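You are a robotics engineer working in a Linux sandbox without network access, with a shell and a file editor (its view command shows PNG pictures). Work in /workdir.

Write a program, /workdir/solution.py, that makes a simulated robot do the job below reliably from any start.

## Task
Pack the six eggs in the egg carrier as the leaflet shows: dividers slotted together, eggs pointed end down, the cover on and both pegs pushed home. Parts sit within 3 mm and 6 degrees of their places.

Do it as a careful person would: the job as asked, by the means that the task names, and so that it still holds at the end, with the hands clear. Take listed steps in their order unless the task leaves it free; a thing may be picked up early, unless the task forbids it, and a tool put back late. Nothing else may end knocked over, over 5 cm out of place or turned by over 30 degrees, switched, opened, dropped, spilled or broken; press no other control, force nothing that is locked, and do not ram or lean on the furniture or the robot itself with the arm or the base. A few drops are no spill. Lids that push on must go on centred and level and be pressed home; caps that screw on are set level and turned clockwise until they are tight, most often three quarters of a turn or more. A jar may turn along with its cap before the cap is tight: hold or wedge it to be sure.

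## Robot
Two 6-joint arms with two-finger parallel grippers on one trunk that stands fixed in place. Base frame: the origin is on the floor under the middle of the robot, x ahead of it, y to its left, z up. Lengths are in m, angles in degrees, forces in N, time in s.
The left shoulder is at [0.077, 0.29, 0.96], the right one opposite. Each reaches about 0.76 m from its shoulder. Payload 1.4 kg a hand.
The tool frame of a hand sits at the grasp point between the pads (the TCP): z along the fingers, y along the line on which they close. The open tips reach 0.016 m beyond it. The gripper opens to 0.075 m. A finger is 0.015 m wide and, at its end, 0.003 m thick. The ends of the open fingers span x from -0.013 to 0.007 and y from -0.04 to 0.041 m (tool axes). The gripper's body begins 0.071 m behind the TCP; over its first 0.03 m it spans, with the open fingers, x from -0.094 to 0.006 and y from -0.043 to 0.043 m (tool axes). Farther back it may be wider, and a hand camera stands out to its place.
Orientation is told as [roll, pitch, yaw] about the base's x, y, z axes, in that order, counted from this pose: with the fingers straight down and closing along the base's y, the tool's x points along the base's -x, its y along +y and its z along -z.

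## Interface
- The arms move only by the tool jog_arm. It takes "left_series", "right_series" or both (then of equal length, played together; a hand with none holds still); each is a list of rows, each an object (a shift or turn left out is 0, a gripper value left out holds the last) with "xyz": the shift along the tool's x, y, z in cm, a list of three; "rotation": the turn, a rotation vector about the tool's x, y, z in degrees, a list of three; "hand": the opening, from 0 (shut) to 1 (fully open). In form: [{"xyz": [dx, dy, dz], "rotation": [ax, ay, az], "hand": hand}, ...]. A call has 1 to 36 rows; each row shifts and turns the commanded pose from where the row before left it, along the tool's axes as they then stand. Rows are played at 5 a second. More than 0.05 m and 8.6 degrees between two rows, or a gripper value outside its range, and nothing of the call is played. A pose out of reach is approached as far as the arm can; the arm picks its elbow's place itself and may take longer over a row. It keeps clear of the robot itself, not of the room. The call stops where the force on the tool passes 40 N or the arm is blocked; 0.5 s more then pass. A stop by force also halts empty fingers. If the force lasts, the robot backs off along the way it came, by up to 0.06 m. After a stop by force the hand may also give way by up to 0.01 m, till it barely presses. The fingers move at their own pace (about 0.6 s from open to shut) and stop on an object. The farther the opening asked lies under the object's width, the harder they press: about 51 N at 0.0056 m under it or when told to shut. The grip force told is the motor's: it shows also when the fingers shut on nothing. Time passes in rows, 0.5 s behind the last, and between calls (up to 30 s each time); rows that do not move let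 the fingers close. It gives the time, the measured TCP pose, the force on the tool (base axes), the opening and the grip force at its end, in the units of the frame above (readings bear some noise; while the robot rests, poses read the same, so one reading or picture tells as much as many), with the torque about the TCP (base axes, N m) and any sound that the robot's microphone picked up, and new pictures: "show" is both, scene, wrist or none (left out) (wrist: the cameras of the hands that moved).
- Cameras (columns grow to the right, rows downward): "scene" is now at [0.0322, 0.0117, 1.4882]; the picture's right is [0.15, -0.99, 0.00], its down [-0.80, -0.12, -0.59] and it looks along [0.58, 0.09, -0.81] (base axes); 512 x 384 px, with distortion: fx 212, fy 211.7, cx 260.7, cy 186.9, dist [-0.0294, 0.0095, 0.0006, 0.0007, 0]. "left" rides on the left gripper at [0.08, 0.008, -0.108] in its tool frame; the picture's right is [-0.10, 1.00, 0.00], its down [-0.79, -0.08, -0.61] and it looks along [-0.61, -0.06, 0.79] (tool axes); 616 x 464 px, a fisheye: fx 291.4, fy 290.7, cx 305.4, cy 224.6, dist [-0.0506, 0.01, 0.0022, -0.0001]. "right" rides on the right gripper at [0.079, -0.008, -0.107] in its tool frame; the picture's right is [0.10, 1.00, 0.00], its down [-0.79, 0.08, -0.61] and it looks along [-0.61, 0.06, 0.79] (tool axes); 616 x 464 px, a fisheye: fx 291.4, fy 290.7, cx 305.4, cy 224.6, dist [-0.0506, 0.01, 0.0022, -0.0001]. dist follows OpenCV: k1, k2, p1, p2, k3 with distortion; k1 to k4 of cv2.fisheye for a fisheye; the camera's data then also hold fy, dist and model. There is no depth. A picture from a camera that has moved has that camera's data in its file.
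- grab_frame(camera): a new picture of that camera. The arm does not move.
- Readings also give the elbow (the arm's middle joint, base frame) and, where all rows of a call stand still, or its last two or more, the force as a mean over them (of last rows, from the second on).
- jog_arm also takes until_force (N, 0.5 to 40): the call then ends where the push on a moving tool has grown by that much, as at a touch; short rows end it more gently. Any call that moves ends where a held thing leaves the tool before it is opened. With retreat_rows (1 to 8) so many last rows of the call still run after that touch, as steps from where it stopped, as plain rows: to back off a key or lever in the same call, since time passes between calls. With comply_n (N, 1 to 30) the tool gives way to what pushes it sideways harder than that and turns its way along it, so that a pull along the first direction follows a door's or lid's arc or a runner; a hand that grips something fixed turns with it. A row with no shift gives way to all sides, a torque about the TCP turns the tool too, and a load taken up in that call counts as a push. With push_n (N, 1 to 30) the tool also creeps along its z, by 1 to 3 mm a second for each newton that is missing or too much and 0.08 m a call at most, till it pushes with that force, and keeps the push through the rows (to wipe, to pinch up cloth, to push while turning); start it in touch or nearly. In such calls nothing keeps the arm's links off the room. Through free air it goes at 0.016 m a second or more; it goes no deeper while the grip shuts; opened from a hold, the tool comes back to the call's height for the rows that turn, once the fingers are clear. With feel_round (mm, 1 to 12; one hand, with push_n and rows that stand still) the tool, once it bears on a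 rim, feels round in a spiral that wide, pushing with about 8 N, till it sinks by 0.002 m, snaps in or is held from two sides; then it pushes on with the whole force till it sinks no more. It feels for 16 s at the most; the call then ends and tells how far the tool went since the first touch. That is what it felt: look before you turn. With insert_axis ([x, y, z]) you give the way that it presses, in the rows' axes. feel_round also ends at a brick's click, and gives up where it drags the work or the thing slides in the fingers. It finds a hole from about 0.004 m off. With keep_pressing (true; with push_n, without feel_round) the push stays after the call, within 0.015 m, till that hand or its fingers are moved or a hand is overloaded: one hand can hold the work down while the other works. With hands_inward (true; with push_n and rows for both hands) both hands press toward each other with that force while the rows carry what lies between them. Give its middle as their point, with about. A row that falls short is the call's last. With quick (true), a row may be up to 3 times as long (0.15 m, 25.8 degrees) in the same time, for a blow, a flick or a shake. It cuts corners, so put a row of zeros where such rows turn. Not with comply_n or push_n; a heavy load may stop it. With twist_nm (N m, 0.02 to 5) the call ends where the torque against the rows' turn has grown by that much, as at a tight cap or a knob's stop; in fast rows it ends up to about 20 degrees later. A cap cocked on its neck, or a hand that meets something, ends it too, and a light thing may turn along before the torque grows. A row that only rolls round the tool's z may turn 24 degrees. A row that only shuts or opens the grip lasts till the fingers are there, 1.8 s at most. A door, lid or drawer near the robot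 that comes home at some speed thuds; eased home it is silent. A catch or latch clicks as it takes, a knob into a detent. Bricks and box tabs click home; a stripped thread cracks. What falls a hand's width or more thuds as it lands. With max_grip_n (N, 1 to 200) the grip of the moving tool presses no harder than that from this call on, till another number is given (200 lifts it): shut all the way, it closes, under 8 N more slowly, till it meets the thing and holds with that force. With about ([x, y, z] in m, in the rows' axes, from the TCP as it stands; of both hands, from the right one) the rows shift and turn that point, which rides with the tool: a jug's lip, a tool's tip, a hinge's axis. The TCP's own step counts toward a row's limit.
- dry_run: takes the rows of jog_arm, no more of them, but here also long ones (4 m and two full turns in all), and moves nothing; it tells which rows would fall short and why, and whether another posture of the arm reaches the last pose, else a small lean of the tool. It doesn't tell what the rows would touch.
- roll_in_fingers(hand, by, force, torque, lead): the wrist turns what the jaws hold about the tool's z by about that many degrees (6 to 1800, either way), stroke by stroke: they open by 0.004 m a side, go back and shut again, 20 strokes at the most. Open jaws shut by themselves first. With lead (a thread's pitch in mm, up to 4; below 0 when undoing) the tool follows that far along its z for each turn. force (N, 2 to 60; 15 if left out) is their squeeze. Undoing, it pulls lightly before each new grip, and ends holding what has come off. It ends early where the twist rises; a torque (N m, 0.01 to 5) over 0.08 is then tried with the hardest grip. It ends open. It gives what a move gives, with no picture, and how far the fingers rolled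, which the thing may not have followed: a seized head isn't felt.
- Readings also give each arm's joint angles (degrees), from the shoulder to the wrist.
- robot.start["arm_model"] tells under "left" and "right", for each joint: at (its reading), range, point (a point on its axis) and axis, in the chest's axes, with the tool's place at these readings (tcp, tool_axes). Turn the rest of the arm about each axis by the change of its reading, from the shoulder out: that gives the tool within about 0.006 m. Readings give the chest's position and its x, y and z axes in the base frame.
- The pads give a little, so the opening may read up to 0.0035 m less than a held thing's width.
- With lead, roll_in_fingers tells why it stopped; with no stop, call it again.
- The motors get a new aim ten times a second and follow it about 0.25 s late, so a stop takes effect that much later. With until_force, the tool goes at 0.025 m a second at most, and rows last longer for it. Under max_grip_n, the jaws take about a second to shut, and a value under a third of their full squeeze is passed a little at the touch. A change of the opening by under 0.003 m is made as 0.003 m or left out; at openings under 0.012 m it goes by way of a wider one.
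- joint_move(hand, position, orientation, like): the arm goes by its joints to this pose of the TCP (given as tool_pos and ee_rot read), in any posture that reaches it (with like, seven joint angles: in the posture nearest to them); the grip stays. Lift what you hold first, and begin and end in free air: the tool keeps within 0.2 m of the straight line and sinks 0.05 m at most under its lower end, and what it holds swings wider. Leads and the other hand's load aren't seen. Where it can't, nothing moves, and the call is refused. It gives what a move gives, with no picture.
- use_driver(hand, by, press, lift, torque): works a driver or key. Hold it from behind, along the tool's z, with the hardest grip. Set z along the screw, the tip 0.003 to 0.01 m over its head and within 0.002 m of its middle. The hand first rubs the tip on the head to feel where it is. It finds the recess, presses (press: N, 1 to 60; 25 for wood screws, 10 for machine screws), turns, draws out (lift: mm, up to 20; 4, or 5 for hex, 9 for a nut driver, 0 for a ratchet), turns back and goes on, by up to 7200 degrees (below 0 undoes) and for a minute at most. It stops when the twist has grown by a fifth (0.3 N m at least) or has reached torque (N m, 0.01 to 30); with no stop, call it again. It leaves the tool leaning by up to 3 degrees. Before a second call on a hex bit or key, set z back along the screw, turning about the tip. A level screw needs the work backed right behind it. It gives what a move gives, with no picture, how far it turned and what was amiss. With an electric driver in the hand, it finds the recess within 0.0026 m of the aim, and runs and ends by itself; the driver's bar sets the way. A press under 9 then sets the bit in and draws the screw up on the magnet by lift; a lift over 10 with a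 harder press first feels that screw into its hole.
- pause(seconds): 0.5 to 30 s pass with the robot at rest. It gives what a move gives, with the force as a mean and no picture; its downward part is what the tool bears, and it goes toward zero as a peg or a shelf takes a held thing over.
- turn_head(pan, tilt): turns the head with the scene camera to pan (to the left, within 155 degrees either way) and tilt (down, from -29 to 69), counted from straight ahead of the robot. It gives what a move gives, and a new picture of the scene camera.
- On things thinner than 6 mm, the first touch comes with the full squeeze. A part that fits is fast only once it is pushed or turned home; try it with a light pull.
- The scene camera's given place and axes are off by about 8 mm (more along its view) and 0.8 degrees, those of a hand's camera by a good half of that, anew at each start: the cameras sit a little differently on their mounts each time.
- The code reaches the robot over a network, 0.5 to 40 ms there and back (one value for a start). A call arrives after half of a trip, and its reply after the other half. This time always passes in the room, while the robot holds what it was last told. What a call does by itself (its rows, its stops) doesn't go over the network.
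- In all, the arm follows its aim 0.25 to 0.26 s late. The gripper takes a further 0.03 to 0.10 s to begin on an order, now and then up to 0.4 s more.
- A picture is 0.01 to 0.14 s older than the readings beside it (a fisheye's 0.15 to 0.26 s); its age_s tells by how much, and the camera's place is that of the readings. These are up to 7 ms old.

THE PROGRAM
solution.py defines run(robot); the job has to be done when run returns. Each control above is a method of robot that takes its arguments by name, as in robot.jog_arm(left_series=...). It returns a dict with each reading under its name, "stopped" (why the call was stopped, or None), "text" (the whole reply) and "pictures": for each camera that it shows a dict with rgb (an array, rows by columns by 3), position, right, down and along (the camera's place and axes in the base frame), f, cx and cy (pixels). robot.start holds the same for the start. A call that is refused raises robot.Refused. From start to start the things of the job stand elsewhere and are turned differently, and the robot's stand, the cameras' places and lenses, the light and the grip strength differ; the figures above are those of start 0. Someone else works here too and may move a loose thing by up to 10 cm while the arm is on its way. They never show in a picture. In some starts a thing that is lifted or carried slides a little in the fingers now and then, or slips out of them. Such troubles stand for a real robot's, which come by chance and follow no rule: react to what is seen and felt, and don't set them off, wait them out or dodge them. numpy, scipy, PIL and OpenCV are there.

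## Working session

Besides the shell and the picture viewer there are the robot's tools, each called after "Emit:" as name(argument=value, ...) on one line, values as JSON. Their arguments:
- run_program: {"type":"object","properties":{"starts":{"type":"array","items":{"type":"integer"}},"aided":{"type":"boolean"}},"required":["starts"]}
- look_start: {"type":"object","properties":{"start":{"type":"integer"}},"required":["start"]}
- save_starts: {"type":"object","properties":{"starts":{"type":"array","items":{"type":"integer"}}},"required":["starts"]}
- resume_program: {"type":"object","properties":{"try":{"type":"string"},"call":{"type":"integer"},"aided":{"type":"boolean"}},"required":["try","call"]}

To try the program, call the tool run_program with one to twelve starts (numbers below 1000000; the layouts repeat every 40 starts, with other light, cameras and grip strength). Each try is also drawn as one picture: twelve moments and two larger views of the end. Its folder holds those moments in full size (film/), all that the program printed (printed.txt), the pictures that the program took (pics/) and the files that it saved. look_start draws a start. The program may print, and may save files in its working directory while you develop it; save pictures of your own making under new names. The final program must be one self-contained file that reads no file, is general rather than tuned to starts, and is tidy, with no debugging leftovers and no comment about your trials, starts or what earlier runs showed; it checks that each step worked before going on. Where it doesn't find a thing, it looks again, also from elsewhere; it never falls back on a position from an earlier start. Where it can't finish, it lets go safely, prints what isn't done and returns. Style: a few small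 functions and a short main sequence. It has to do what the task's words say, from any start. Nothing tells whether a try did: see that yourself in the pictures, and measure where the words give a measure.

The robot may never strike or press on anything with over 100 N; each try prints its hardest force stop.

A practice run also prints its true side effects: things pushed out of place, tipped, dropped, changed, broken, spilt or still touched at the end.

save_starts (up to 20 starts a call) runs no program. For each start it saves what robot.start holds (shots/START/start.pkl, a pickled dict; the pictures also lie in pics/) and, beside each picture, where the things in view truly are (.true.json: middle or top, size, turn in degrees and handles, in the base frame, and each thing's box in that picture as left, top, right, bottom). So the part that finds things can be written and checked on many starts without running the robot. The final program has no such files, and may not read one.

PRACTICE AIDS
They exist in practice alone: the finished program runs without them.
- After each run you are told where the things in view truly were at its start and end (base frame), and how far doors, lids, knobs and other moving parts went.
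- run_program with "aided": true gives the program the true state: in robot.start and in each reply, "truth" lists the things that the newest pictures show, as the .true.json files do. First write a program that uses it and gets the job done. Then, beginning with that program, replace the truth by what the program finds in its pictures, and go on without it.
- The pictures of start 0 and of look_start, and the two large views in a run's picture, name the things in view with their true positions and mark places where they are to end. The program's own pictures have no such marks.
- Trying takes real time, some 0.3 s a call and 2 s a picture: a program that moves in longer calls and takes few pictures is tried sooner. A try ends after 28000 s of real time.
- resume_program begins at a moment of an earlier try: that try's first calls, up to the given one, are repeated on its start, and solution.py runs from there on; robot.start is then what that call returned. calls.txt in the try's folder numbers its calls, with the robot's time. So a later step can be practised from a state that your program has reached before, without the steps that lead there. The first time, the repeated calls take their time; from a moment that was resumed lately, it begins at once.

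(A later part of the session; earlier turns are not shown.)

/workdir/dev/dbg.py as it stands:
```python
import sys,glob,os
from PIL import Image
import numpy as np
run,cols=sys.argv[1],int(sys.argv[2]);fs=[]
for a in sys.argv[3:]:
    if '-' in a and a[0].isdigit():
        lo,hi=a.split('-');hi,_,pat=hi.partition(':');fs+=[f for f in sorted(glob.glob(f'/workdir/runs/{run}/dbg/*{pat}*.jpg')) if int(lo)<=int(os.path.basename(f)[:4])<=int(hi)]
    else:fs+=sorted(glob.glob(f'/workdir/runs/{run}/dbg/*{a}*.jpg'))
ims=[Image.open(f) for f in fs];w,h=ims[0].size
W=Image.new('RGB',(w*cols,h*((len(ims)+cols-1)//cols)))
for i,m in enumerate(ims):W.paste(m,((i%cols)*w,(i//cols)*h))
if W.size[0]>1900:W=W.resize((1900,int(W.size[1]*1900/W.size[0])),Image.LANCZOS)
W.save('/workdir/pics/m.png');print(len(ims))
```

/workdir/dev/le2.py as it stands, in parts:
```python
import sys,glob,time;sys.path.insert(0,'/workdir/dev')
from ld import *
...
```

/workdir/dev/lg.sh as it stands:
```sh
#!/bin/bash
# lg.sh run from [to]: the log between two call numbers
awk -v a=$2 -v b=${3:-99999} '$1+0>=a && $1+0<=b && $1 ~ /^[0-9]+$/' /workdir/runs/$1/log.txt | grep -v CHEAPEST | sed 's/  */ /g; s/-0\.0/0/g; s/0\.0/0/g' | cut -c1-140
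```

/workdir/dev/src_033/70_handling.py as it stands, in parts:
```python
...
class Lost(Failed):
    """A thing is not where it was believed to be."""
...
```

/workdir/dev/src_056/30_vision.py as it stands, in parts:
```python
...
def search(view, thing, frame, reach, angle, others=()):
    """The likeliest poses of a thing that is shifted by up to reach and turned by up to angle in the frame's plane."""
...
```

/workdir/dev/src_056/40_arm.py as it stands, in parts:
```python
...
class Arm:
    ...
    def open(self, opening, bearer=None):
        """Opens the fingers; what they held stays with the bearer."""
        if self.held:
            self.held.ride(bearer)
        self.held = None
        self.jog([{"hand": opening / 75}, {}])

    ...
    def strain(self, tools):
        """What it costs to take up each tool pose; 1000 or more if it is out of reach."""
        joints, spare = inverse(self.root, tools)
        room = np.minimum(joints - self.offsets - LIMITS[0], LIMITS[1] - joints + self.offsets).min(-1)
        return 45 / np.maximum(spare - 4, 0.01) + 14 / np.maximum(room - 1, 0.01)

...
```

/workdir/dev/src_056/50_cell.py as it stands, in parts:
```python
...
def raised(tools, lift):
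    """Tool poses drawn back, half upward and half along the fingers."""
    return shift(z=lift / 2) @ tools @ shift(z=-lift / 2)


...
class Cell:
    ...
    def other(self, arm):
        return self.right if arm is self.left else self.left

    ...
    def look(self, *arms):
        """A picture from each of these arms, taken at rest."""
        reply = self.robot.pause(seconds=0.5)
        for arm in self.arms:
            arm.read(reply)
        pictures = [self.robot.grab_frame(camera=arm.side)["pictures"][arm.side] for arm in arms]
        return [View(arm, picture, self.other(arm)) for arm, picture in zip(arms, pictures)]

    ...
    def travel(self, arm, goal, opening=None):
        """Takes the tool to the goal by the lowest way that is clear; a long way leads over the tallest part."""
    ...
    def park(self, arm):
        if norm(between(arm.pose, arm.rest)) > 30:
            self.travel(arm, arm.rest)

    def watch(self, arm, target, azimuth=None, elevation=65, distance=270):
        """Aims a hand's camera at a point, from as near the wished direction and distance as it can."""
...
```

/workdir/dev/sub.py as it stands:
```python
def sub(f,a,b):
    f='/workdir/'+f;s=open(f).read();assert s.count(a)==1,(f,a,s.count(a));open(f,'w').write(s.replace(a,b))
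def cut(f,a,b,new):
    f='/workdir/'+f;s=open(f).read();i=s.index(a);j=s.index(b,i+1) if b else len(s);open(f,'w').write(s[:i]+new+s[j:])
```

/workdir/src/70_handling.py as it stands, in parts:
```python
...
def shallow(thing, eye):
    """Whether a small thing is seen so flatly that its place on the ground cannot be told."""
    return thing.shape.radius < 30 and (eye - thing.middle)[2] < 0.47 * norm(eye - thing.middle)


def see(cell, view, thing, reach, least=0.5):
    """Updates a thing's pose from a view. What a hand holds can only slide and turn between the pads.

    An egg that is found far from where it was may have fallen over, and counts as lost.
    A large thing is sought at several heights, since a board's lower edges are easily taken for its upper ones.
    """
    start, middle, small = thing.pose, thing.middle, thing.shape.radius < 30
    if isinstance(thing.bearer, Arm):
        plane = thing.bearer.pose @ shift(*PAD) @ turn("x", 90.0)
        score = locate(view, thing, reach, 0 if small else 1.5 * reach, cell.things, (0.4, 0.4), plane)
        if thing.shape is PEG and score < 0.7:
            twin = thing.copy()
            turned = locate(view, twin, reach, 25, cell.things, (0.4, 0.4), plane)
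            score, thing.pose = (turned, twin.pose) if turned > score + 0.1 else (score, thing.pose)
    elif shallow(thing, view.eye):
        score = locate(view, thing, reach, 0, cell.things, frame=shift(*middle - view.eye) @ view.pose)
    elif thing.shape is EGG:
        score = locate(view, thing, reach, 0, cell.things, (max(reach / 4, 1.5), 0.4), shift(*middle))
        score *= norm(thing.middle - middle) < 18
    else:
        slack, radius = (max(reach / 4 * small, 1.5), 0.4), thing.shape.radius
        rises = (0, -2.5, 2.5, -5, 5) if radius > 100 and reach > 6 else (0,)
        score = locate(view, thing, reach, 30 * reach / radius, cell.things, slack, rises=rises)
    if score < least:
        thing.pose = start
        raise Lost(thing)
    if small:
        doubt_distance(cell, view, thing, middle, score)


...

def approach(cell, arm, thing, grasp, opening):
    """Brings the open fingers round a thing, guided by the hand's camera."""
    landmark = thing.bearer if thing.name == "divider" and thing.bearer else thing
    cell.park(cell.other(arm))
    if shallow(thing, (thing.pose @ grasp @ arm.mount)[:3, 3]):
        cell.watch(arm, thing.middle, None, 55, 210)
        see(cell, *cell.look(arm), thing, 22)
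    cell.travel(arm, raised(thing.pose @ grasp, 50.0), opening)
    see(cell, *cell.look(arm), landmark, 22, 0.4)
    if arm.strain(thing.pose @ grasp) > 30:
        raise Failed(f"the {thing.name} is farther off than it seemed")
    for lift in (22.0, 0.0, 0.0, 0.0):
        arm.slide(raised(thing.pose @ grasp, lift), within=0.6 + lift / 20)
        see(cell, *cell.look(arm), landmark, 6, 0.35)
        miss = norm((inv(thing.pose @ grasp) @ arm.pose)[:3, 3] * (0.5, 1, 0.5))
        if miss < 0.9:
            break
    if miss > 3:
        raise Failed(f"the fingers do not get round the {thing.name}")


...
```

```bash
cd /workdir; python3 dev/dbg.py 056_start107 4 1075-1170; dev/lg.sh 056_start107 1035 1086 | cut -c1-135
```

```text
17
1036 slide r 7 calls way [0 0 45.0] err [0.5 1.2 0.8 0.1 -0.1 0] lead [2.4 1.0 2.3]
1036 APPROVE egg
1038 see r carrier 0.90 moved [-0.7 -0.6 0.7 0 0.4 0.1]
1038 see r egg 0.72 moved [-0.2 0.6 -0.1 0 0 0]
1038 => egg [62.5 -30.7 6.9] ypr [-23.1 -0.3 0.4] F [0 -0.4 -0.7]
1038 CHECKPOINT 11
1038 ##### standing the eggs upright
1039 travel r [318.4 37.1 874.6] q [57. 46. 65. 73. -1. 44.]
1041 see r carrier 0.83 moved [-1.9 -1.5 1.7 0 0 0.2]
1042 travel r [260 -320 990] q [ -8. -15. 114. 71. 4. 3.]
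1043 travel l [303.0 -28.6 882.6] q [-62. 40. 74. 68. 6. -61.]
1045 see l carrier 0.91 moved [1.2 -0.7 0.4 -0.1 -0.2 0]
1045 LEANING []
1045 CHECKPOINT 12
1045 ##### the cover
1045 APPROACH cover
1046 travel l [287.8 303.2 844.0] q [-11. 1. 137. 42. 1. -74.]
1048 see l cover 0.48 moved [-13.3 17.9 -0.3 0.1 -0.1 0.3]
1056 slide l 8 calls way [-13.6 18.7 -27.9] err [0.4 0.2 0 0 0 0] lead [0.3 1.4 0.6]
1058 see l cover 0.55 moved [-0.8 6.2 -0.2 0 -0.2 0]
1067 slide l 9 calls way [-1.3 6.0 -22.2] err [-0.5 0 -0.1 -0.1 0 0] lead [1.2 2.0 1.7]
1069 see l cover 0.56 moved [-0.2 4.7 -0.5 0.1 -0.1 0]
1076 slide l 7 calls way [0.2 4.6 -0.3] err [-1.1 0.5 -0.1 0.1 0.2 0] lead [3.0 0.1 2.5]
1078 see l cover 0.55 moved [-0.3 0.4 0.2 0.1 0 -0.2]
1080 shut l 17.5
1086 slide l 6 calls way [0 0 25.0] err [-1.1 -1.4 -0.1 -0.1 -0.1 -0.1] lead [5.4 1.5 5.9]
1086 PUT
```

View /workdir/pics/m.png

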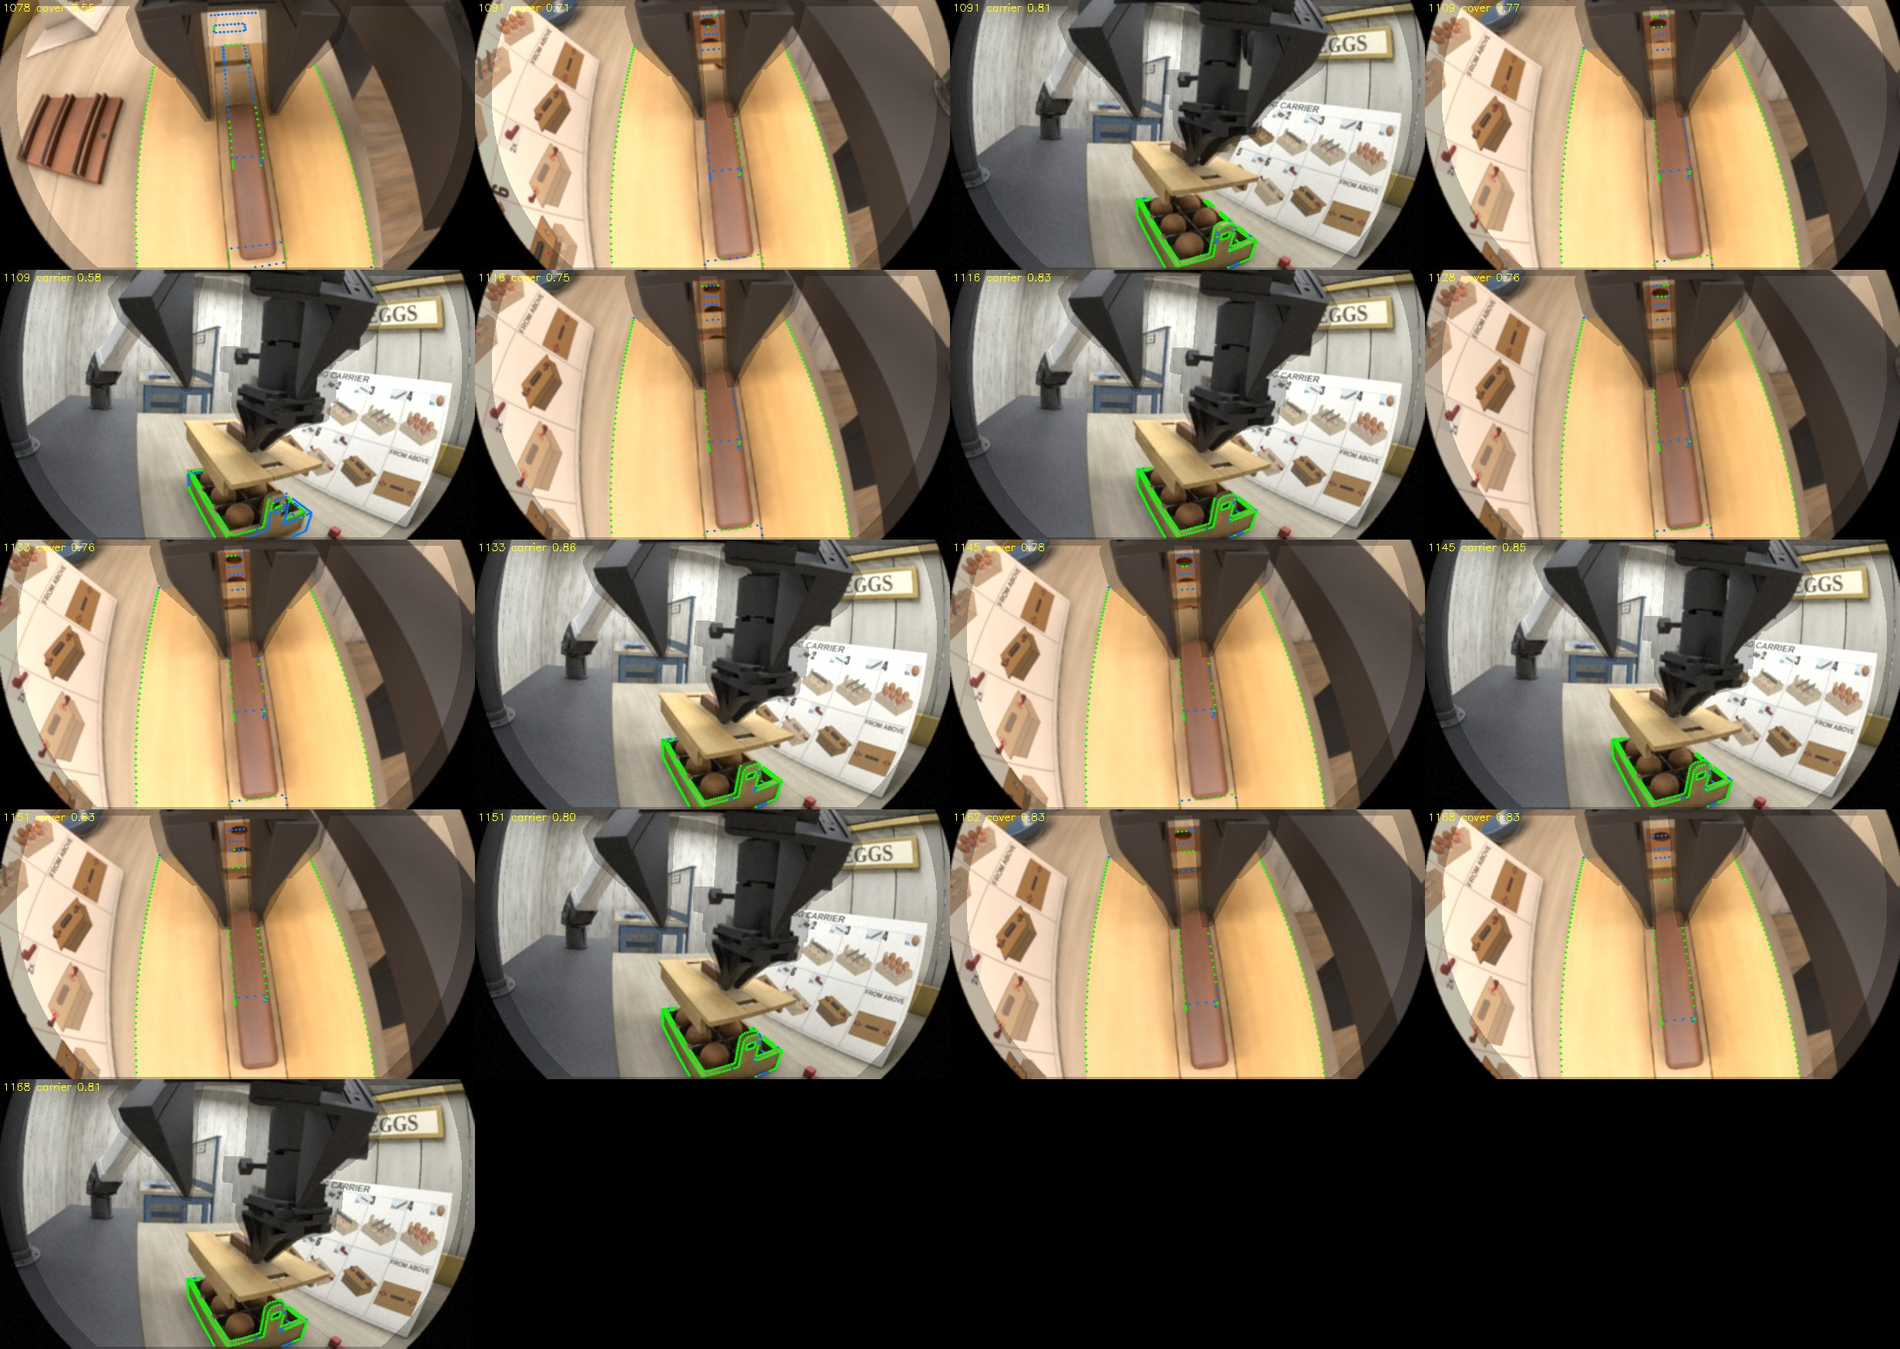

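```bash
cd /workdir; cat > dev/mv.py <<'E'
import glob,re,sys,numpy as np
rows=[]
for f in sorted(glob.glob('/workdir/runs/05*/log.txt')+glob.glob('/workdir/runs/04[4-9]*/log.txt')):
    k=None;step=''
    for l in open(f):
        if '#####' in l:step=l.split('##### ')[1].split()[0:2];step=step[0] if step[0]!='the' else step[1]
        if 'APPROACH' in l:k=0;continue
        if re.search('shut|FAILED|PUT',l):k=None
        m=re.search(r'see . (\w+) ([\d.]+) moved \[(.*)\]',l)
        if m and k is not None:
            v=np.array(m[3].split(),float);rows.append((step+'/'+m[1],k==0,float(m[2]),np.linalg.norm(v[:3]),f.split('/')[3],l.split()[0],m[3]));k+=1
for name in sorted({r[0] for r in rows}):
  if 'egg' in name:continue
  for first in(True,False):
    R=[r for r in rows if r[0]==name and r[1]==first];d=np.array([r[3] for r in R]);s=np.array([r[2] for r in R])
    if not R:continue
    print(name,first,len(R),'move',np.percentile(d,[50,90,99]).round(1),'score',np.percentile(s,[1,5,10,50]).round(2))
    if first:
      for r in sorted(R,key=lambda r:-r[3])[:4]:print('   far',r[2],r[4:],)
    for r in sorted(R,key=lambda r:r[2])[:5]:print('   low',r[2],r[4:],)
E
python3 dev/mv.py
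```

```text
/peg True 3 move [1.9 7.8 9.2] score [0.81 0.81 0.81 0.83]
   far 0.86 ('049_start0', '63', '6.8 4.3 -4.7 -0.4 0.3 1.3')
   far 0.81 ('049_start0', '4', '-0.0 1.8 0.7 0.0 0.0 -0.0')
   far 0.83 ('048_start0', '4', '-0.2 1.8 0.4 0.1 0.0 -0.0')
   low 0.81 ('049_start0', '4', '-0.0 1.8 0.7 0.0 0.0 -0.0')
   low 0.83 ('048_start0', '4', '-0.2 1.8 0.4 0.1 0.0 -0.0')
   low 0.86 ('049_start0', '63', '6.8 4.3 -4.7 -0.4 0.3 1.3')
/peg False 10 move [1.4 2.5 2.5] score [0.76 0.79 0.82 0.86]
   low 0.75 ('049_start0', '80', '-0.3 0.1 0.2 0.1 0.1 0.0')
   low 0.83 ('049_start0', '21', '-1.0 0.0 0.6 0.1 0.0 -0.0')
   low 0.84 ('048_start0', '27', '-0.9 -0.2 1.3 0.1 0.0 0.0')
   low 0.84 ('048_start0', '36', '0.4 -0.5 0.0 0.1 0.1 0.0')
   low 0.85 ('049_start0', '7', '-1.3 2.0 0.3 -0.1 0.9 -0.2')
bringing/carrier True 54 move [2.2 3.3 4.9] score [0.85 0.87 0.88 0.93]
   far 0.96 ('056_start110', '43', '-3.1 3.9 -0.9 0.2 0.2 0.4')
   far 0.96 ('045_start30', '44', '-2.5 4.0 0.7 0.4 0.3 0.3')
   far 0.95 ('045_start23', '43', '-1.9 -1.7 2.9 -0.5 0.4 -0.2')
   far 0.92 ('044_start21', '43', '-1.9 3.1 0.7 0.4 0.0 0.1')
   low 0.84 ('050_start12', '42', '0.9 1.9 1.1 0.2 -0.0 -0.0')
   low 0.85 ('051_start79', '42', '0.1 2.5 0.6 0.1 -0.1 -0.0')
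   low 0.87 ('050_start7', '43', '0.8 0.1 1.1 -0.1 -0.0 0.1')
   low 0.87 ('051_start71', '42', '-0.4 -1.3 0.6 -0.1 0.2 -0.2')
   low 0.87 ('056_start106', '42', '0.3 1.7 0.9 0.1 -0.1 -0.0')
bringing/carrier False 129 move [0.6 1.5 2.5] score [0.83 0.84 0.85 0.91]
   low 0.82 ('050_start12', '49', '0.1 -0.4 -0.3 0.0 0.0 -0.1')
   low 0.83 ('045_start27', '61', '0.6 0.7 -0.2 -0.0 -0.0 0.3')
   low 0.83 ('047_start4', '57', '-0.1 0.2 0.2 -0.0 0.0 -0.0')
   low 0.83 ('050_start12', '56', '0.2 0.0 -0.1 -0.1 -0.1 0.1')
   low 0.83 ('056_start106', '63', '-0.2 -0.9 0.2 -0.1 0.0 -0.2')
checking/carrier True 2 move [2.8 3.4 3.6] score [0.81 0.81 0.81 0.82]
   far 0.83 ('045_start30', '1756', '1.8 -3.0 -0.7 0.0 0.1 -0.0')
   far 0.81 ('045_start20', '1744', '0.3 -1.9 -0.7 0.4 -0.3 -0.1')
   low 0.81 ('045_start20', '1744', '0.3 -1.9 -0.7 0.4 -0.3 -0.1')
   low 0.83 ('045_start30', '1756', '1.8 -3.0 -0.7 0.0 0.1 -0.0')
checking/carrier False 4 move [0.8 1.4 1.5] score [0.77 0.77 0.78 0.8 ]
   low 0.77 ('045_start20', '1759', '-1.2 0.2 0.9 0.0 0.2 0.2')
   low 0.79 ('045_start20', '1752', '0.1 0.0 -0.4 0.1 -0.2 0.0')
   low 0.81 ('045_start30', '1776', '-0.8 0.8 -0.2 0.1 -0.1 0.1')
   low 0.82 ('045_start30', '1764', '0.1 0.3 -0.2 -0.1 0.1 0.0')
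cover/cover True 55 move [ 2.5  4.9 22.7] score [0.5  0.76 0.81 0.85]
   far 0.91 ('056_start107', '1749', '-5.9 22.5 0.1 -0.1 0.6 -0.0')
   far 0.48 ('056_start107', '1048', '-13.3 17.9 -0.3 0.1 -0.1 0.3')
   far 0.64 ('045_start20', '1089', '6.5 17.5 -0.2 -0.1 -0.6 0.4')
   far 0.52 ('056_start106', '1068', '3.5 -16.4 1.7 0.2 0.4 2.7')
   low 0.48 ('056_start107', '1048', '-13.3 17.9 -0.3 0.1 -0.1 0.3')
   low 0.52 ('056_start106', '1068', '3.5 -16.4 1.7 0.2 0.4 2.7')
   low 0.64 ('045_start20', '1089', '6.5 17.5 -0.2 -0.1 -0.6 0.4')
   low 0.81 ('047_start3', '1075', '-0.5 -0.1 -1.2 -0.1 -0.3 -0.0')
   low 0.81 ('050_start15', '1052', '1.0 1.6 0.4 -0.2 -0.1 0.1')
cover/cover False 124 move [0.6 1.4 7.7] score [0.55 0.65 0.71 0.82]
   low 0.53 ('056_start106', '1077', '1.2 -5.6 -0.6 0.2 -0.0 -0.1')
   low 0.55 ('056_start107', '1058', '-0.8 6.2 -0.2 -0.0 -0.2 0.0')
   low 0.55 ('056_start107', '1078', '-0.3 0.4 0.2 0.1 0.0 -0.2')
   low 0.56 ('056_start107', '1069', '-0.2 4.7 -0.5 0.1 -0.1 0.0')
   low 0.64 ('050_start9', '1068', '-0.3 -0.2 0.2 -0.1 0.1 -0.1')
divider/rack True 171 move [2.  3.8 4.9] score [0.74 0.78 0.79 0.86]
   far 0.66 ('050_start0', '94', '-5.1 3.7 -2.1 0.2 -0.5 -0.0')
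   far 0.89 ('047_start4', '96', '-4.8 2.5 1.4 -0.1 0.2 0.4')
   far 0.84 ('044_start6', '119', '-4.5 -0.9 -0.4 -0.2 0.2 -0.1')
   far 0.87 ('050_start11', '115', '-4.3 1.2 1.1 -0.2 -0.0 0.3')
   low 0.66 ('050_start0', '94', '-5.1 3.7 -2.1 0.2 -0.5 -0.0')
   low 0.73 ('050_start7', '209', '0.0 0.4 1.0 0.0 -0.1 0.0')
   low 0.74 ('044_start20', '887', '-0.3 1.5 0.5 0.1 0.4 0.1')
   low 0.75 ('050_start0', '191', '1.7 0.4 0.4 -0.0 0.0 0.1')
   low 0.76 ('050_start7', '332', '0.8 2.0 0.7 -0.3 -0.3 0.1')
divider/rack False 474 move [0.7 1.7 2.6] score [0.73 0.77 0.79 0.86]
   low 0.69 ('044_start20', '908', '0.0 0.3 0.0 -0.1 -0.2 0.1')
   low 0.7 ('044_start20', '912', '0.0 0.3 -0.2 -0.0 -0.1 0.1')
   low 0.71 ('044_start20', '895', '0.2 -1.5 -0.1 0.0 0.1 -0.2')
   low 0.71 ('050_start7', '219', '0.0 -1.0 -0.3 0.3 0.1 -0.1')
   low 0.72 ('050_start7', '355', '-0.1 -0.6 0.1 0.1 -0.0 -0.2')
peg/carrier True 102 move [2.1 4.1 7. ] score [0.77 0.78 0.79 0.82]
   far 0.82 ('044_start21', '1500', '2.6 -8.3 -0.3 -1.1 0.0 0.1')
   far 0.88 ('047_start3', '1523', '-2.2 -6.5 -1.6 -1.0 -0.2 0.3')
   far 0.84 ('045_start24', '1531', '-2.3 5.5 -1.8 0.8 0.5 -0.2')
   far 0.82 ('044_start16', '1336', '-0.5 -5.3 0.8 -0.4 -0.1 -0.4')
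   low 0.75 ('051_start77', '1719', '-1.2 -2.0 -0.2 -0.0 0.0 -0.4')
   low 0.77 ('050_start13', '1378', '-0.9 -3.2 -0.9 0.1 0.0 0.3')
   low 0.77 ('051_start45', '1555', '-1.1 -0.4 -1.0 0.0 0.0 0.5')
   low 0.77 ('051_start71', '1417', '-0.7 2.7 -0.2 0.1 0.2 0.5')
   low 0.78 ('051_start66', '1301', '-0.3 -0.6 -1.2 0.2 0.2 -0.1')
peg/carrier False 240 move [0.7 1.5 2.1] score [0.65 0.69 0.73 0.78]
   low 0.61 ('044_start6', '1484', '-0.5 -0.4 0.8 -0.1 -0.0 0.0')
   low 0.63 ('044_start6', '1493', '0.3 0.5 -0.3 0.1 -0.0 0.1')
   low 0.65 ('044_start6', '1496', '-0.2 -0.0 -0.3 -0.0 -0.0 -0.1')
   low 0.66 ('045_start20', '1721', '0.3 0.6 0.4 0.0 -0.0 0.0')
   low 0.66 ('045_start30', '1737', '-0.8 -0.5 0.3 0.0 0.1 -0.1')
peg/peg True 148 move [ 4.4  8.  11.9] score [0.79 0.83 0.85 0.9 ]
   far 0.88 ('045_start27', '1788', '9.3 -49.3 -2.5 -0.2 0.2 -2.1')
   far 0.9 ('056_start111', '1448', '-3.0 -11.7 -0.4 -0.3 0.0 1.1')
   far 0.88 ('056_start111', '1245', '-2.2 -11.4 -1.0 -1.0 -0.2 -1.8')
   far 0.9 ('045_start20', '1484', '7.6 3.2 -6.3 -0.2 -1.0 -0.6')
   low 0.78 ('050_start0', '1438', '1.8 -2.2 0.7 -0.0 -0.0 0.0')
   low 0.78 ('050_start19', '1321', '-2.4 -3.2 5.7 0.4 0.0 6.7')
   low 0.8 ('045_start30', '1482', '-1.5 -6.7 -0.5 -0.7 0.6 -1.5')
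   low 0.8 ('050_start18', '1368', '0.8 -8.2 -2.1 0.4 0.2 0.8')
   low 0.8 ('051_start76', '1299', '1.7 1.7 -2.1 -0.0 0.4 0.9')
peg/peg False 443 move [1.  2.6 4.4] score [0.67 0.72 0.75 0.84]
   low 0.0 ('045_start22', '1422', '0.0 0.0 0.0 0.0 0.0 -0.0')
   low 0.47 ('045_start22', '1410', '-4.4 -3.6 -0.8 0.1 0.1 -7.7')
   low 0.64 ('050_start11', '1417', '-0.0 -1.0 0.3 0.1 0.1 -0.0')
   low 0.65 ('056_start113', '1383', '0.8 -0.1 0.6 -0.1 -0.0 0.3')
   low 0.67 ('050_start7', '1362', '0.1 0.9 0.2 0.0 -0.1 0.0')
```

```bash
cd /workdir; cat > /tmp/e.py <<'E'
import sys;sys.path.insert(0,'/workdir/dev')
from sub import *
sub('src/70_handling.py','''        score *= norm(thing.middle - middle) < 18
''','')
sub('src/70_handling.py','''    An egg that is found far from where it was may have fallen over, and counts as lost.
''','')
cut('src/70_handling.py','def approach(','    if arm.strain(thing.pose @ grasp) > 30','''def approach(cell, arm, thing, grasp, opening):
    """Brings the open fingers round a thing, guided by the hand's camera.

    What seems to have moved far may have fallen over or be mistaken from so near, and counts as lost.
    """
    landmark = thing.bearer if thing.name == "divider" and thing.bearer else thing
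    expected = landmark.middle
    cell.park(cell.other(arm))
    if shallow(thing, (thing.pose @ grasp @ arm.mount)[:3, 3]):
        cell.watch(arm, thing.middle, None, 55, 210)
        see(cell, *cell.look(arm), thing, 22)
    cell.travel(arm, raised(thing.pose @ grasp, 50.0), opening)
    see(cell, *cell.look(arm), landmark, 22, {"egg": 0.4, "cover": 0.68}.get(landmark.name, 0.55))
    if norm(landmark.middle - expected) > 17 + 2 * cell.setbacks:
        raise Lost(landmark)
''')
E
python3 /tmp/e.py; dev/lg.sh 056_start110 1195 1420 | grep -v "slide" | cut -c1-135; cat runs/056_start110/printed.txt
```

```text
1195 see r carrier 0.91 moved [-1.0 0.2 1.3 0.2 0.3 0.3]
1195 see r egg 0.80 moved [-0.3 0.6 -0.7 0 0 0]
1195 => egg [-63.5 29.6 5.7] ypr [-127.7 -0.6 -0.3] F [0.4 -0.5 -1.0]
1195 CHECKPOINT 11
1195 ##### standing the eggs upright
1197 travel r [303.6 66.7 888.1] q [ 67. 43. 69. 69. -11. 71.]
1199 see r carrier 0.80 moved [0 0.1 1.4 0.2 0 0.1]
1200 travel r [260 -320 990] q [ -7. -18. 116. 69. 3. 5.]
1201 travel l [320.7 14.9 892.3] q [-56. 35. 80. 69. 6. -64.]
1203 see l carrier 0.74 moved [2.7 -6.4 0.4 -0.6 -0.1 -0.6]
1203 LEANING []
1203 CHECKPOINT 12
1203 ##### the cover
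1203 APPROACH cover
1205 travel l [367.1 329.4 844.0] q [ 11. 17. 116. 47. 1. 72.]
1207 see l cover 0.84 moved [1.2 -0.9 1.1 0.2 0.2 0]
1215 see l cover 0.83 moved [0.3 2.3 -1.4 -0.5 0 -0.1]
1228 see l cover 0.82 moved [0.4 -0.1 -0.1 0 -0.1 -0.2]
1230 shut l 17.8
1236 PUT
1238 carry l 2 calls err [-1.5 -0.8 -0.4 0 0.2 0.4]
1239 travel r [260.1 -136.1 1042.2] q [ 28. -29. 118. 53. 26. 27.]
1242 see l cover 0.85 moved [0.3 0.2 0.2 -0.1 -0.1 0]
1242 see r carrier 0.92 moved [-0.1 1.8 -0.2 0.1 0 0.1]
1242 => cover [-2.2 1.4 125.0] ypr [-179.6 -0.2 -0.2] grip [-2.4 0.3 51.6] F [-1.3 0.3 -1.6]
1250 see l cover 0.87 moved [0 0.1 -0.1 0 0.1 0]
1250 => cover [-0.3 1.3 109.2] ypr [180 -0.1 -0.1] grip [-2.3 0.3 51.8] F [1.0 -1.3 -1.1]
1264 see l cover 0.87 moved [0 0 0.1 -0.1 0 0]
1264 => cover [0.5 -0.4 83.7] ypr [180 -0.2 -0.2] grip [-2.4 0.3 51.6] F [-0.9 1.6 -2.6]
1272 see l cover 0.85 moved [0 0 0 0 -0.1 0]
1272 => cover [1.3 -1.0 77.0] ypr [180 -0.1 -0.1] grip [-2.4 0.3 51.6] F [0.1 0.8 -0.8]
1278 see l cover 0.84 moved [0 0.7 0.1 -0.1 0 0]
1278 => cover [1.2 -0.7 67.4] ypr [-179.7 0 -0.2] grip [-1.7 0.3 51.6] F [0.2 -0.2 -1.5]
1297 APPROVE cover
1300 see l cover 0.83 moved [-0.1 -0.3 0.3 0 0 0]
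1300 see r carrier 0.60 moved [0.7 0.3 -8.8 0.6 -0.5 0.2]
1300 => cover [1.7 -1.2 50.1] ypr [-179.9 -0.8 -0.3] F [0.3 0.6 -1.0]
1301 travel l [260 420 990] q [ 27. -8. 110. 71. -4. -29.]
1302 travel r [308.1 32.9 916.2] q [ 57. 19. 96. 43. -16. -46.]
1304 see r cover 0.93 moved [-2.4 5.8 6.2 0.4 0.4 0.7]
1304 see r carrier 0.88 moved [-1.3 6.4 11.7 0.2 0.6 1.2]
1304 => cover [7.5 1.8 55.5] ypr [-179.7 -0.1 0.4] F [-0.3 -1.1 -0.2]
1305 travel r [337.7 13.5 933.9] q [45. 19. 92. 47. 21. 41.]
1307 see r cover 0.66 moved [3.5 2.9 -10.7 -0.5 0.1 -1.0]
1307 see r carrier 0.62 moved [0.9 -9.2 3.3 0 0 -1.2]
1307 => cover [10.2 -1.7 44.7] ypr [179.7 -0.3 0.5] F [-0.4 -0.3 -1.0]
1307 FAILED in approve : the cover does not sit right
1307 RECOVER
1307 APPROACH cover
1308 travel r [260 -320 990] q [ -7. -17. 115. 69. 4. 5.]
1309 travel l [343.3 49.1 893.5] q [-44. 27. 90. 58. -5. -49.]
1311 see l cover 0.90 moved [-1.7 -5.5 -2.8 -1.1 0.3 0.8]
1320 see l cover 0.89 moved [-0.2 -0.2 -0.5 -0.2 0.2 0.1]
1333 see l cover 0.84 moved [1.5 1.1 -0.2 -0.1 0.1 0.2]
1337 see l cover 0.83 moved [0 -0.1 0 -0.1 -0.1 0.1]
1339 shut l 17.8
1345 PUT
1346 carry l 1 calls err [-4.5 2.1 -9.1 0.8 0.8 -0.1]
1347 travel r [259.5 -135.1 994.4] q [ 24. -37. 136. 36. 32. 27.]
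1350 see l cover 0.86 moved [0.2 -0.9 -0.2 0.1 0 -0.2]
1350 see r carrier 0.89 moved [-0.3 3.4 -0.4 -0.9 0 0.5]
1350 => cover [-5.1 4.2 117.1] ypr [179.3 2.3 -0.9] grip [5.2 0.2 52.9] F [0.7 -0.2 -2.9]
1357 see l cover 0.85 moved [0 -0.2 -0.1 0 0 0.1]
1357 => cover [-1.1 1.4 109.6] ypr [179.7 -0.1 0.1] grip [5.0 0.2 53.0] F [-0.4 -1.3 -2.2]
1367 see l cover 0.87 moved [-0.1 0.7 0.1 -0.1 0 0]
1367 => cover [0 0.3 84.2] ypr [179.9 -0.1 -0.1] grip [5.5 0.2 52.8] F [-0.7 0.1 -2.5]
1378 see l cover 0.87 moved [0 -0.1 0 0 0 0]
1378 => cover [1.0 -0.8 76.3] ypr [-179.9 -0.1 -0.2] grip [5.4 0.2 52.8] F [0.4 -0.1 -1.3]
1390 see l cover 0.87 moved [0 -0.3 0 0 -0.1 0.1]
1390 => cover [1.4 -0.6 67.1] ypr [-179.9 0.1 -0.1] grip [5.2 0.2 52.9] F [-0.4 1.4 -2.1]
1409 APPROVE cover
1412 see l cover 0.85 moved [-0.4 0.5 -0.4 -0.3 0.1 0.1]
1412 see r carrier 0.70 moved [0.4 1.7 -0.6 -0.1 0.2 0.2]
1412 => cover [0.4 0 43.7] ypr [-179.8 0 0.1] F [-0.3 0 -0.9]
1412 CHECKPOINT 13
1412 ##### peg 1 of 2
1412 APPROACH peg
1413 travel l [260 420 990] q [ 27. -9. 110. 71. -4. -29.]
1414 travel r [504.3 -280.9 809.7] q [ 0. 42. 83. 50. -9. -83.]
1416 see r peg 0.92 moved [-0.9 2.8 -2.9 0.4 0.3 -0.9]
1307 the cover / approve : the cover does not sit right
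cpu 228
```

```bash
cd /workdir; python3 dev/dbg.py 056_start110 3 1300-1307 ; grep -h -A4 "APPROVE cover" runs/05[016]_*/log.txt | grep "see r carrier\|=> cover" | cut -c1-110 | sed 's/  */ /g' | paste - - | cut -c1-170
```

```text
6
1211 see r carrier 0.70 moved [0.7 1.3 -0.1 -0.0 -0.1 -0.2]	1211 => cover [0.6 -1.4 43.8] ypr [-179.8 -0.2 -0.2] F [1.2 -0.5 -1.2]
1206 see r carrier 0.46 moved [-1.4 -1.0 0.9 -0.1 -0.4 -2.0]	1206 => cover [-0.9 3.5 46.1] ypr [1.3 1.0 -0.2] F [0.8 0.0 -1.3]
1250 see r carrier 0.68 moved [-1.0 -1.3 0.7 0.1 -0.0 0.0]	1250 => cover [0.7 -1.0 45.1] ypr [-0.1 0.0 0.2] F [-0.4 -0.5 -1.4]
1129 see r carrier 0.79 moved [1.3 0.3 -0.6 0.0 0.4 0.2]	1129 => cover [0.6 0.1 44.0] ypr [-179.6 -0.0 0.6] F [-0.7 1.3 -1.3]
1206 see r carrier 0.71 moved [0.6 0.6 0.2 0.1 0.0 -0.1]	1206 => cover [-1.4 0.6 44.2] ypr [0.3 0.1 -0.0] F [-0.6 -0.1 -1.3]
1158 see r carrier 0.84 moved [0.1 1.0 0.1 -0.3 0.1 -0.1]	1158 => cover [-1.1 -0.6 43.8] ypr [0.0 0.0 0.3] F [0.5 -0.3 -0.1]
1148 see r carrier 0.72 moved [0.6 1.0 -0.9 -0.1 0.1 -0.1]	1148 => cover [-1.4 -0.9 43.4] ypr [179.9 0.2 -0.2] F [0.3 0.8 -1.3]
1160 see r carrier 0.61 moved [0.6 -0.5 -0.1 0.1 0.2 0.0]	1160 => cover [1.0 0.4 44.0] ypr [-0.3 0.1 0.0] F [-0.5 -0.3 -0.1]
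1191 see r carrier 0.63 moved [0.8 -0.4 -0.4 0.1 0.1 0.0]	1191 => cover [0.9 -0.1 44.1] ypr [0.0 0.0 0.4] F [0.2 -0.2 -1.0]
1221 see r carrier 0.78 moved [-0.2 -0.4 0.2 0.1 -0.3 0.1]	1221 => cover [-0.7 -0.6 44.6] ypr [179.9 -0.1 -0.6] F [0.1 -1.0 -0.7]
1107 see r carrier 0.70 moved [1.1 0.6 -0.6 0.0 0.2 0.0]	1107 => cover [-0.3 0.7 44.0] ypr [-179.9 0.1 0.3] F [-0.3 0.5 -0.3]
1149 see r carrier 0.59 moved [2.2 1.8 -0.9 0.3 -0.1 -0.0]	1149 => cover [1.6 0.8 43.4] ypr [180.0 -0.3 0.1] F [0.1 -0.5 -0.4]
1206 see r carrier 0.52 moved [-1.8 -1.9 0.4 -0.0 -0.2 1.0]	1206 => cover [-0.4 2.9 45.6] ypr [-1.9 0.6 -0.3] F [0.2 0.7 -0.6]
1190 see r carrier 0.76 moved [0.2 1.6 -0.1 -0.0 0.3 0.0]	1190 => cover [-1.4 1.3 43.3] ypr [-179.6 0.5 -0.2] F [0.5 0.0 -0.5]
1223 see r carrier 0.78 moved [-0.0 -0.6 -0.5 0.2 0.2 0.1]	1223 => cover [1.5 -1.2 43.6] ypr [-0.0 -0.3 0.2] F [0.7 -0.6 -1.8]
1207 see r carrier 0.72 moved [0.0 -0.0 -0.5 -0.1 0.3 0.1]	1207 => cover [-0.6 -0.8 43.8] ypr [0.5 -0.0 0.2] F [0.5 0.2 -1.8]
1166 see r carrier 0.81 moved [-0.1 0.3 0.1 0.1 -0.1 -0.2]	1166 => cover [0.5 -0.1 44.1] ypr [-179.7 -0.0 -0.2] F [0.0 -0.1 -1.0]
1223 see r carrier 0.79 moved [0.2 0.4 -0.1 0.0 0.3 0.1]	1223 => cover [-0.4 -0.6 43.8] ypr [179.9 -0.0 0.1] F [-0.6 -0.1 -0.5]
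1201 see r carrier 0.75 moved [-0.3 -0.6 -0.6 0.1 -0.2 -0.2]	1201 => cover [-0.1 -1.3 44.3] ypr [-180.0 0.0 -0.4] F [-0.8 1.2 0.2]
1119 see r carrier 0.65 moved [-0.2 0.3 -0.4 -0.1 0.3 -0.1]	1119 => cover [-1.7 -0.0 43.5] ypr [-0.1 -0.3 0.1] F [1.4 -1.0 -0.4]
1155 see r carrier 0.44 moved [-3.3 0.2 0.9 -0.3 -0.0 1.4]	1155 => cover [2.2 -2.8 44.8] ypr [178.2 0.3 0.1] F [0.2 0.2 -0.3]
1315 see r carrier 0.76 moved [0.4 0.9 -0.1 0.1 0.1 0.1]	1315 => cover [-1.5 0.8 43.8] ypr [179.7 -0.2 -0.2] F [0.0 -0.1 -0.1]
1214 see r carrier 0.72 moved [0.1 -1.0 -0.6 0.1 -0.0 -0.4]	1214 => cover [0.4 -0.4 44.1] ypr [-179.9 -0.1 -0.3] F [-0.5 1.0 -0.8]
1349 see r carrier 0.52 moved [1.7 3.6 -2.5 0.0 0.1 0.4]	1349 => cover [1.0 -0.9 46.2] ypr [0.2 -0.1 -0.4] F [0.5 -0.5 -1.2]
1211 see r carrier 0.66 moved [-1.2 -1.6 -0.7 -0.1 0.2 0.2]	1211 => cover [-0.0 -1.0 44.0] ypr [-1.6 0.1 0.6] F [0.4 -0.1 -1.5]
1208 see r carrier 0.70 moved [-0.7 -1.3 2.4 -0.2 0.3 0.3]	1208 => cover [-0.7 -0.1 43.8] ypr [179.6 -0.1 -0.3] F [0.7 -0.7 -0.4]
1859 see r carrier 0.74 moved [1.9 1.4 -1.1 0.1 -0.1 0.0]	1859 => cover [-0.9 -0.4 43.8] ypr [-180.0 0.2 0.6] F [0.3 0.8 0.1]
1178 see r carrier 0.82 moved [-1.3 0.5 2.0 -0.1 0.0 -0.4]	1178 => cover [0.8 -0.9 43.7] ypr [0.4 0.1 -0.2] F [-0.4 -0.2 -0.2]
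1300 see r carrier 0.60 moved [0.7 0.3 -8.8 0.6 -0.5 0.2]	1300 => cover [1.7 -1.2 50.1] ypr [-179.9 -0.8 -0.3] F [0.3 0.6 -1.0]
1412 see r carrier 0.70 moved [0.4 1.7 -0.6 -0.1 0.2 0.2]	1412 => cover [0.4 0.0 43.7] ypr [-179.8 -0.0 0.1] F [-0.3 0.0 -0.9]
1170 see r carrier 0.67 moved [0.4 -0.3 -0.7 0.2 -0.1 -0.0]	1170 => cover [-0.1 0.2 44.2] ypr [-0.1 -0.1 -0.4] F [0.1 0.6 -0.8]
1159 see r carrier 0.81 moved [1.4 2.1 -2.2 0.1 0.1 0.3]	1159 => cover [1.4 -0.6 43.4] ypr [-179.9 0.1 -0.1] F [1.3 -0.7 -0.9]
1166 see r carrier 0.84 moved [-1.0 -0.9 -0.2 0.0 0.4 0.2]	1166 => cover [0.4 -0.6 43.5] ypr [-179.9 0.1 -0.2] F [-0.3 -0.6 -0.8]
1180 see r carrier 0.55 moved [-3.2 -2.5 4.7 -0.3 -0.2 -1.9]	1180 => cover [1.8 -2.6 42.9] ypr [-178.5 0.1 -1.7] F [0.2 0.3 -0.4]
1191 see r carrier 0.80 moved [-0.3 -0.6 -0.1 0.1 -0.0 0.2]	1191 => cover [0.9 -0.4 44.5] ypr [0.0 -0.1 0.2] F [0.5 0.2 -0.4]
```

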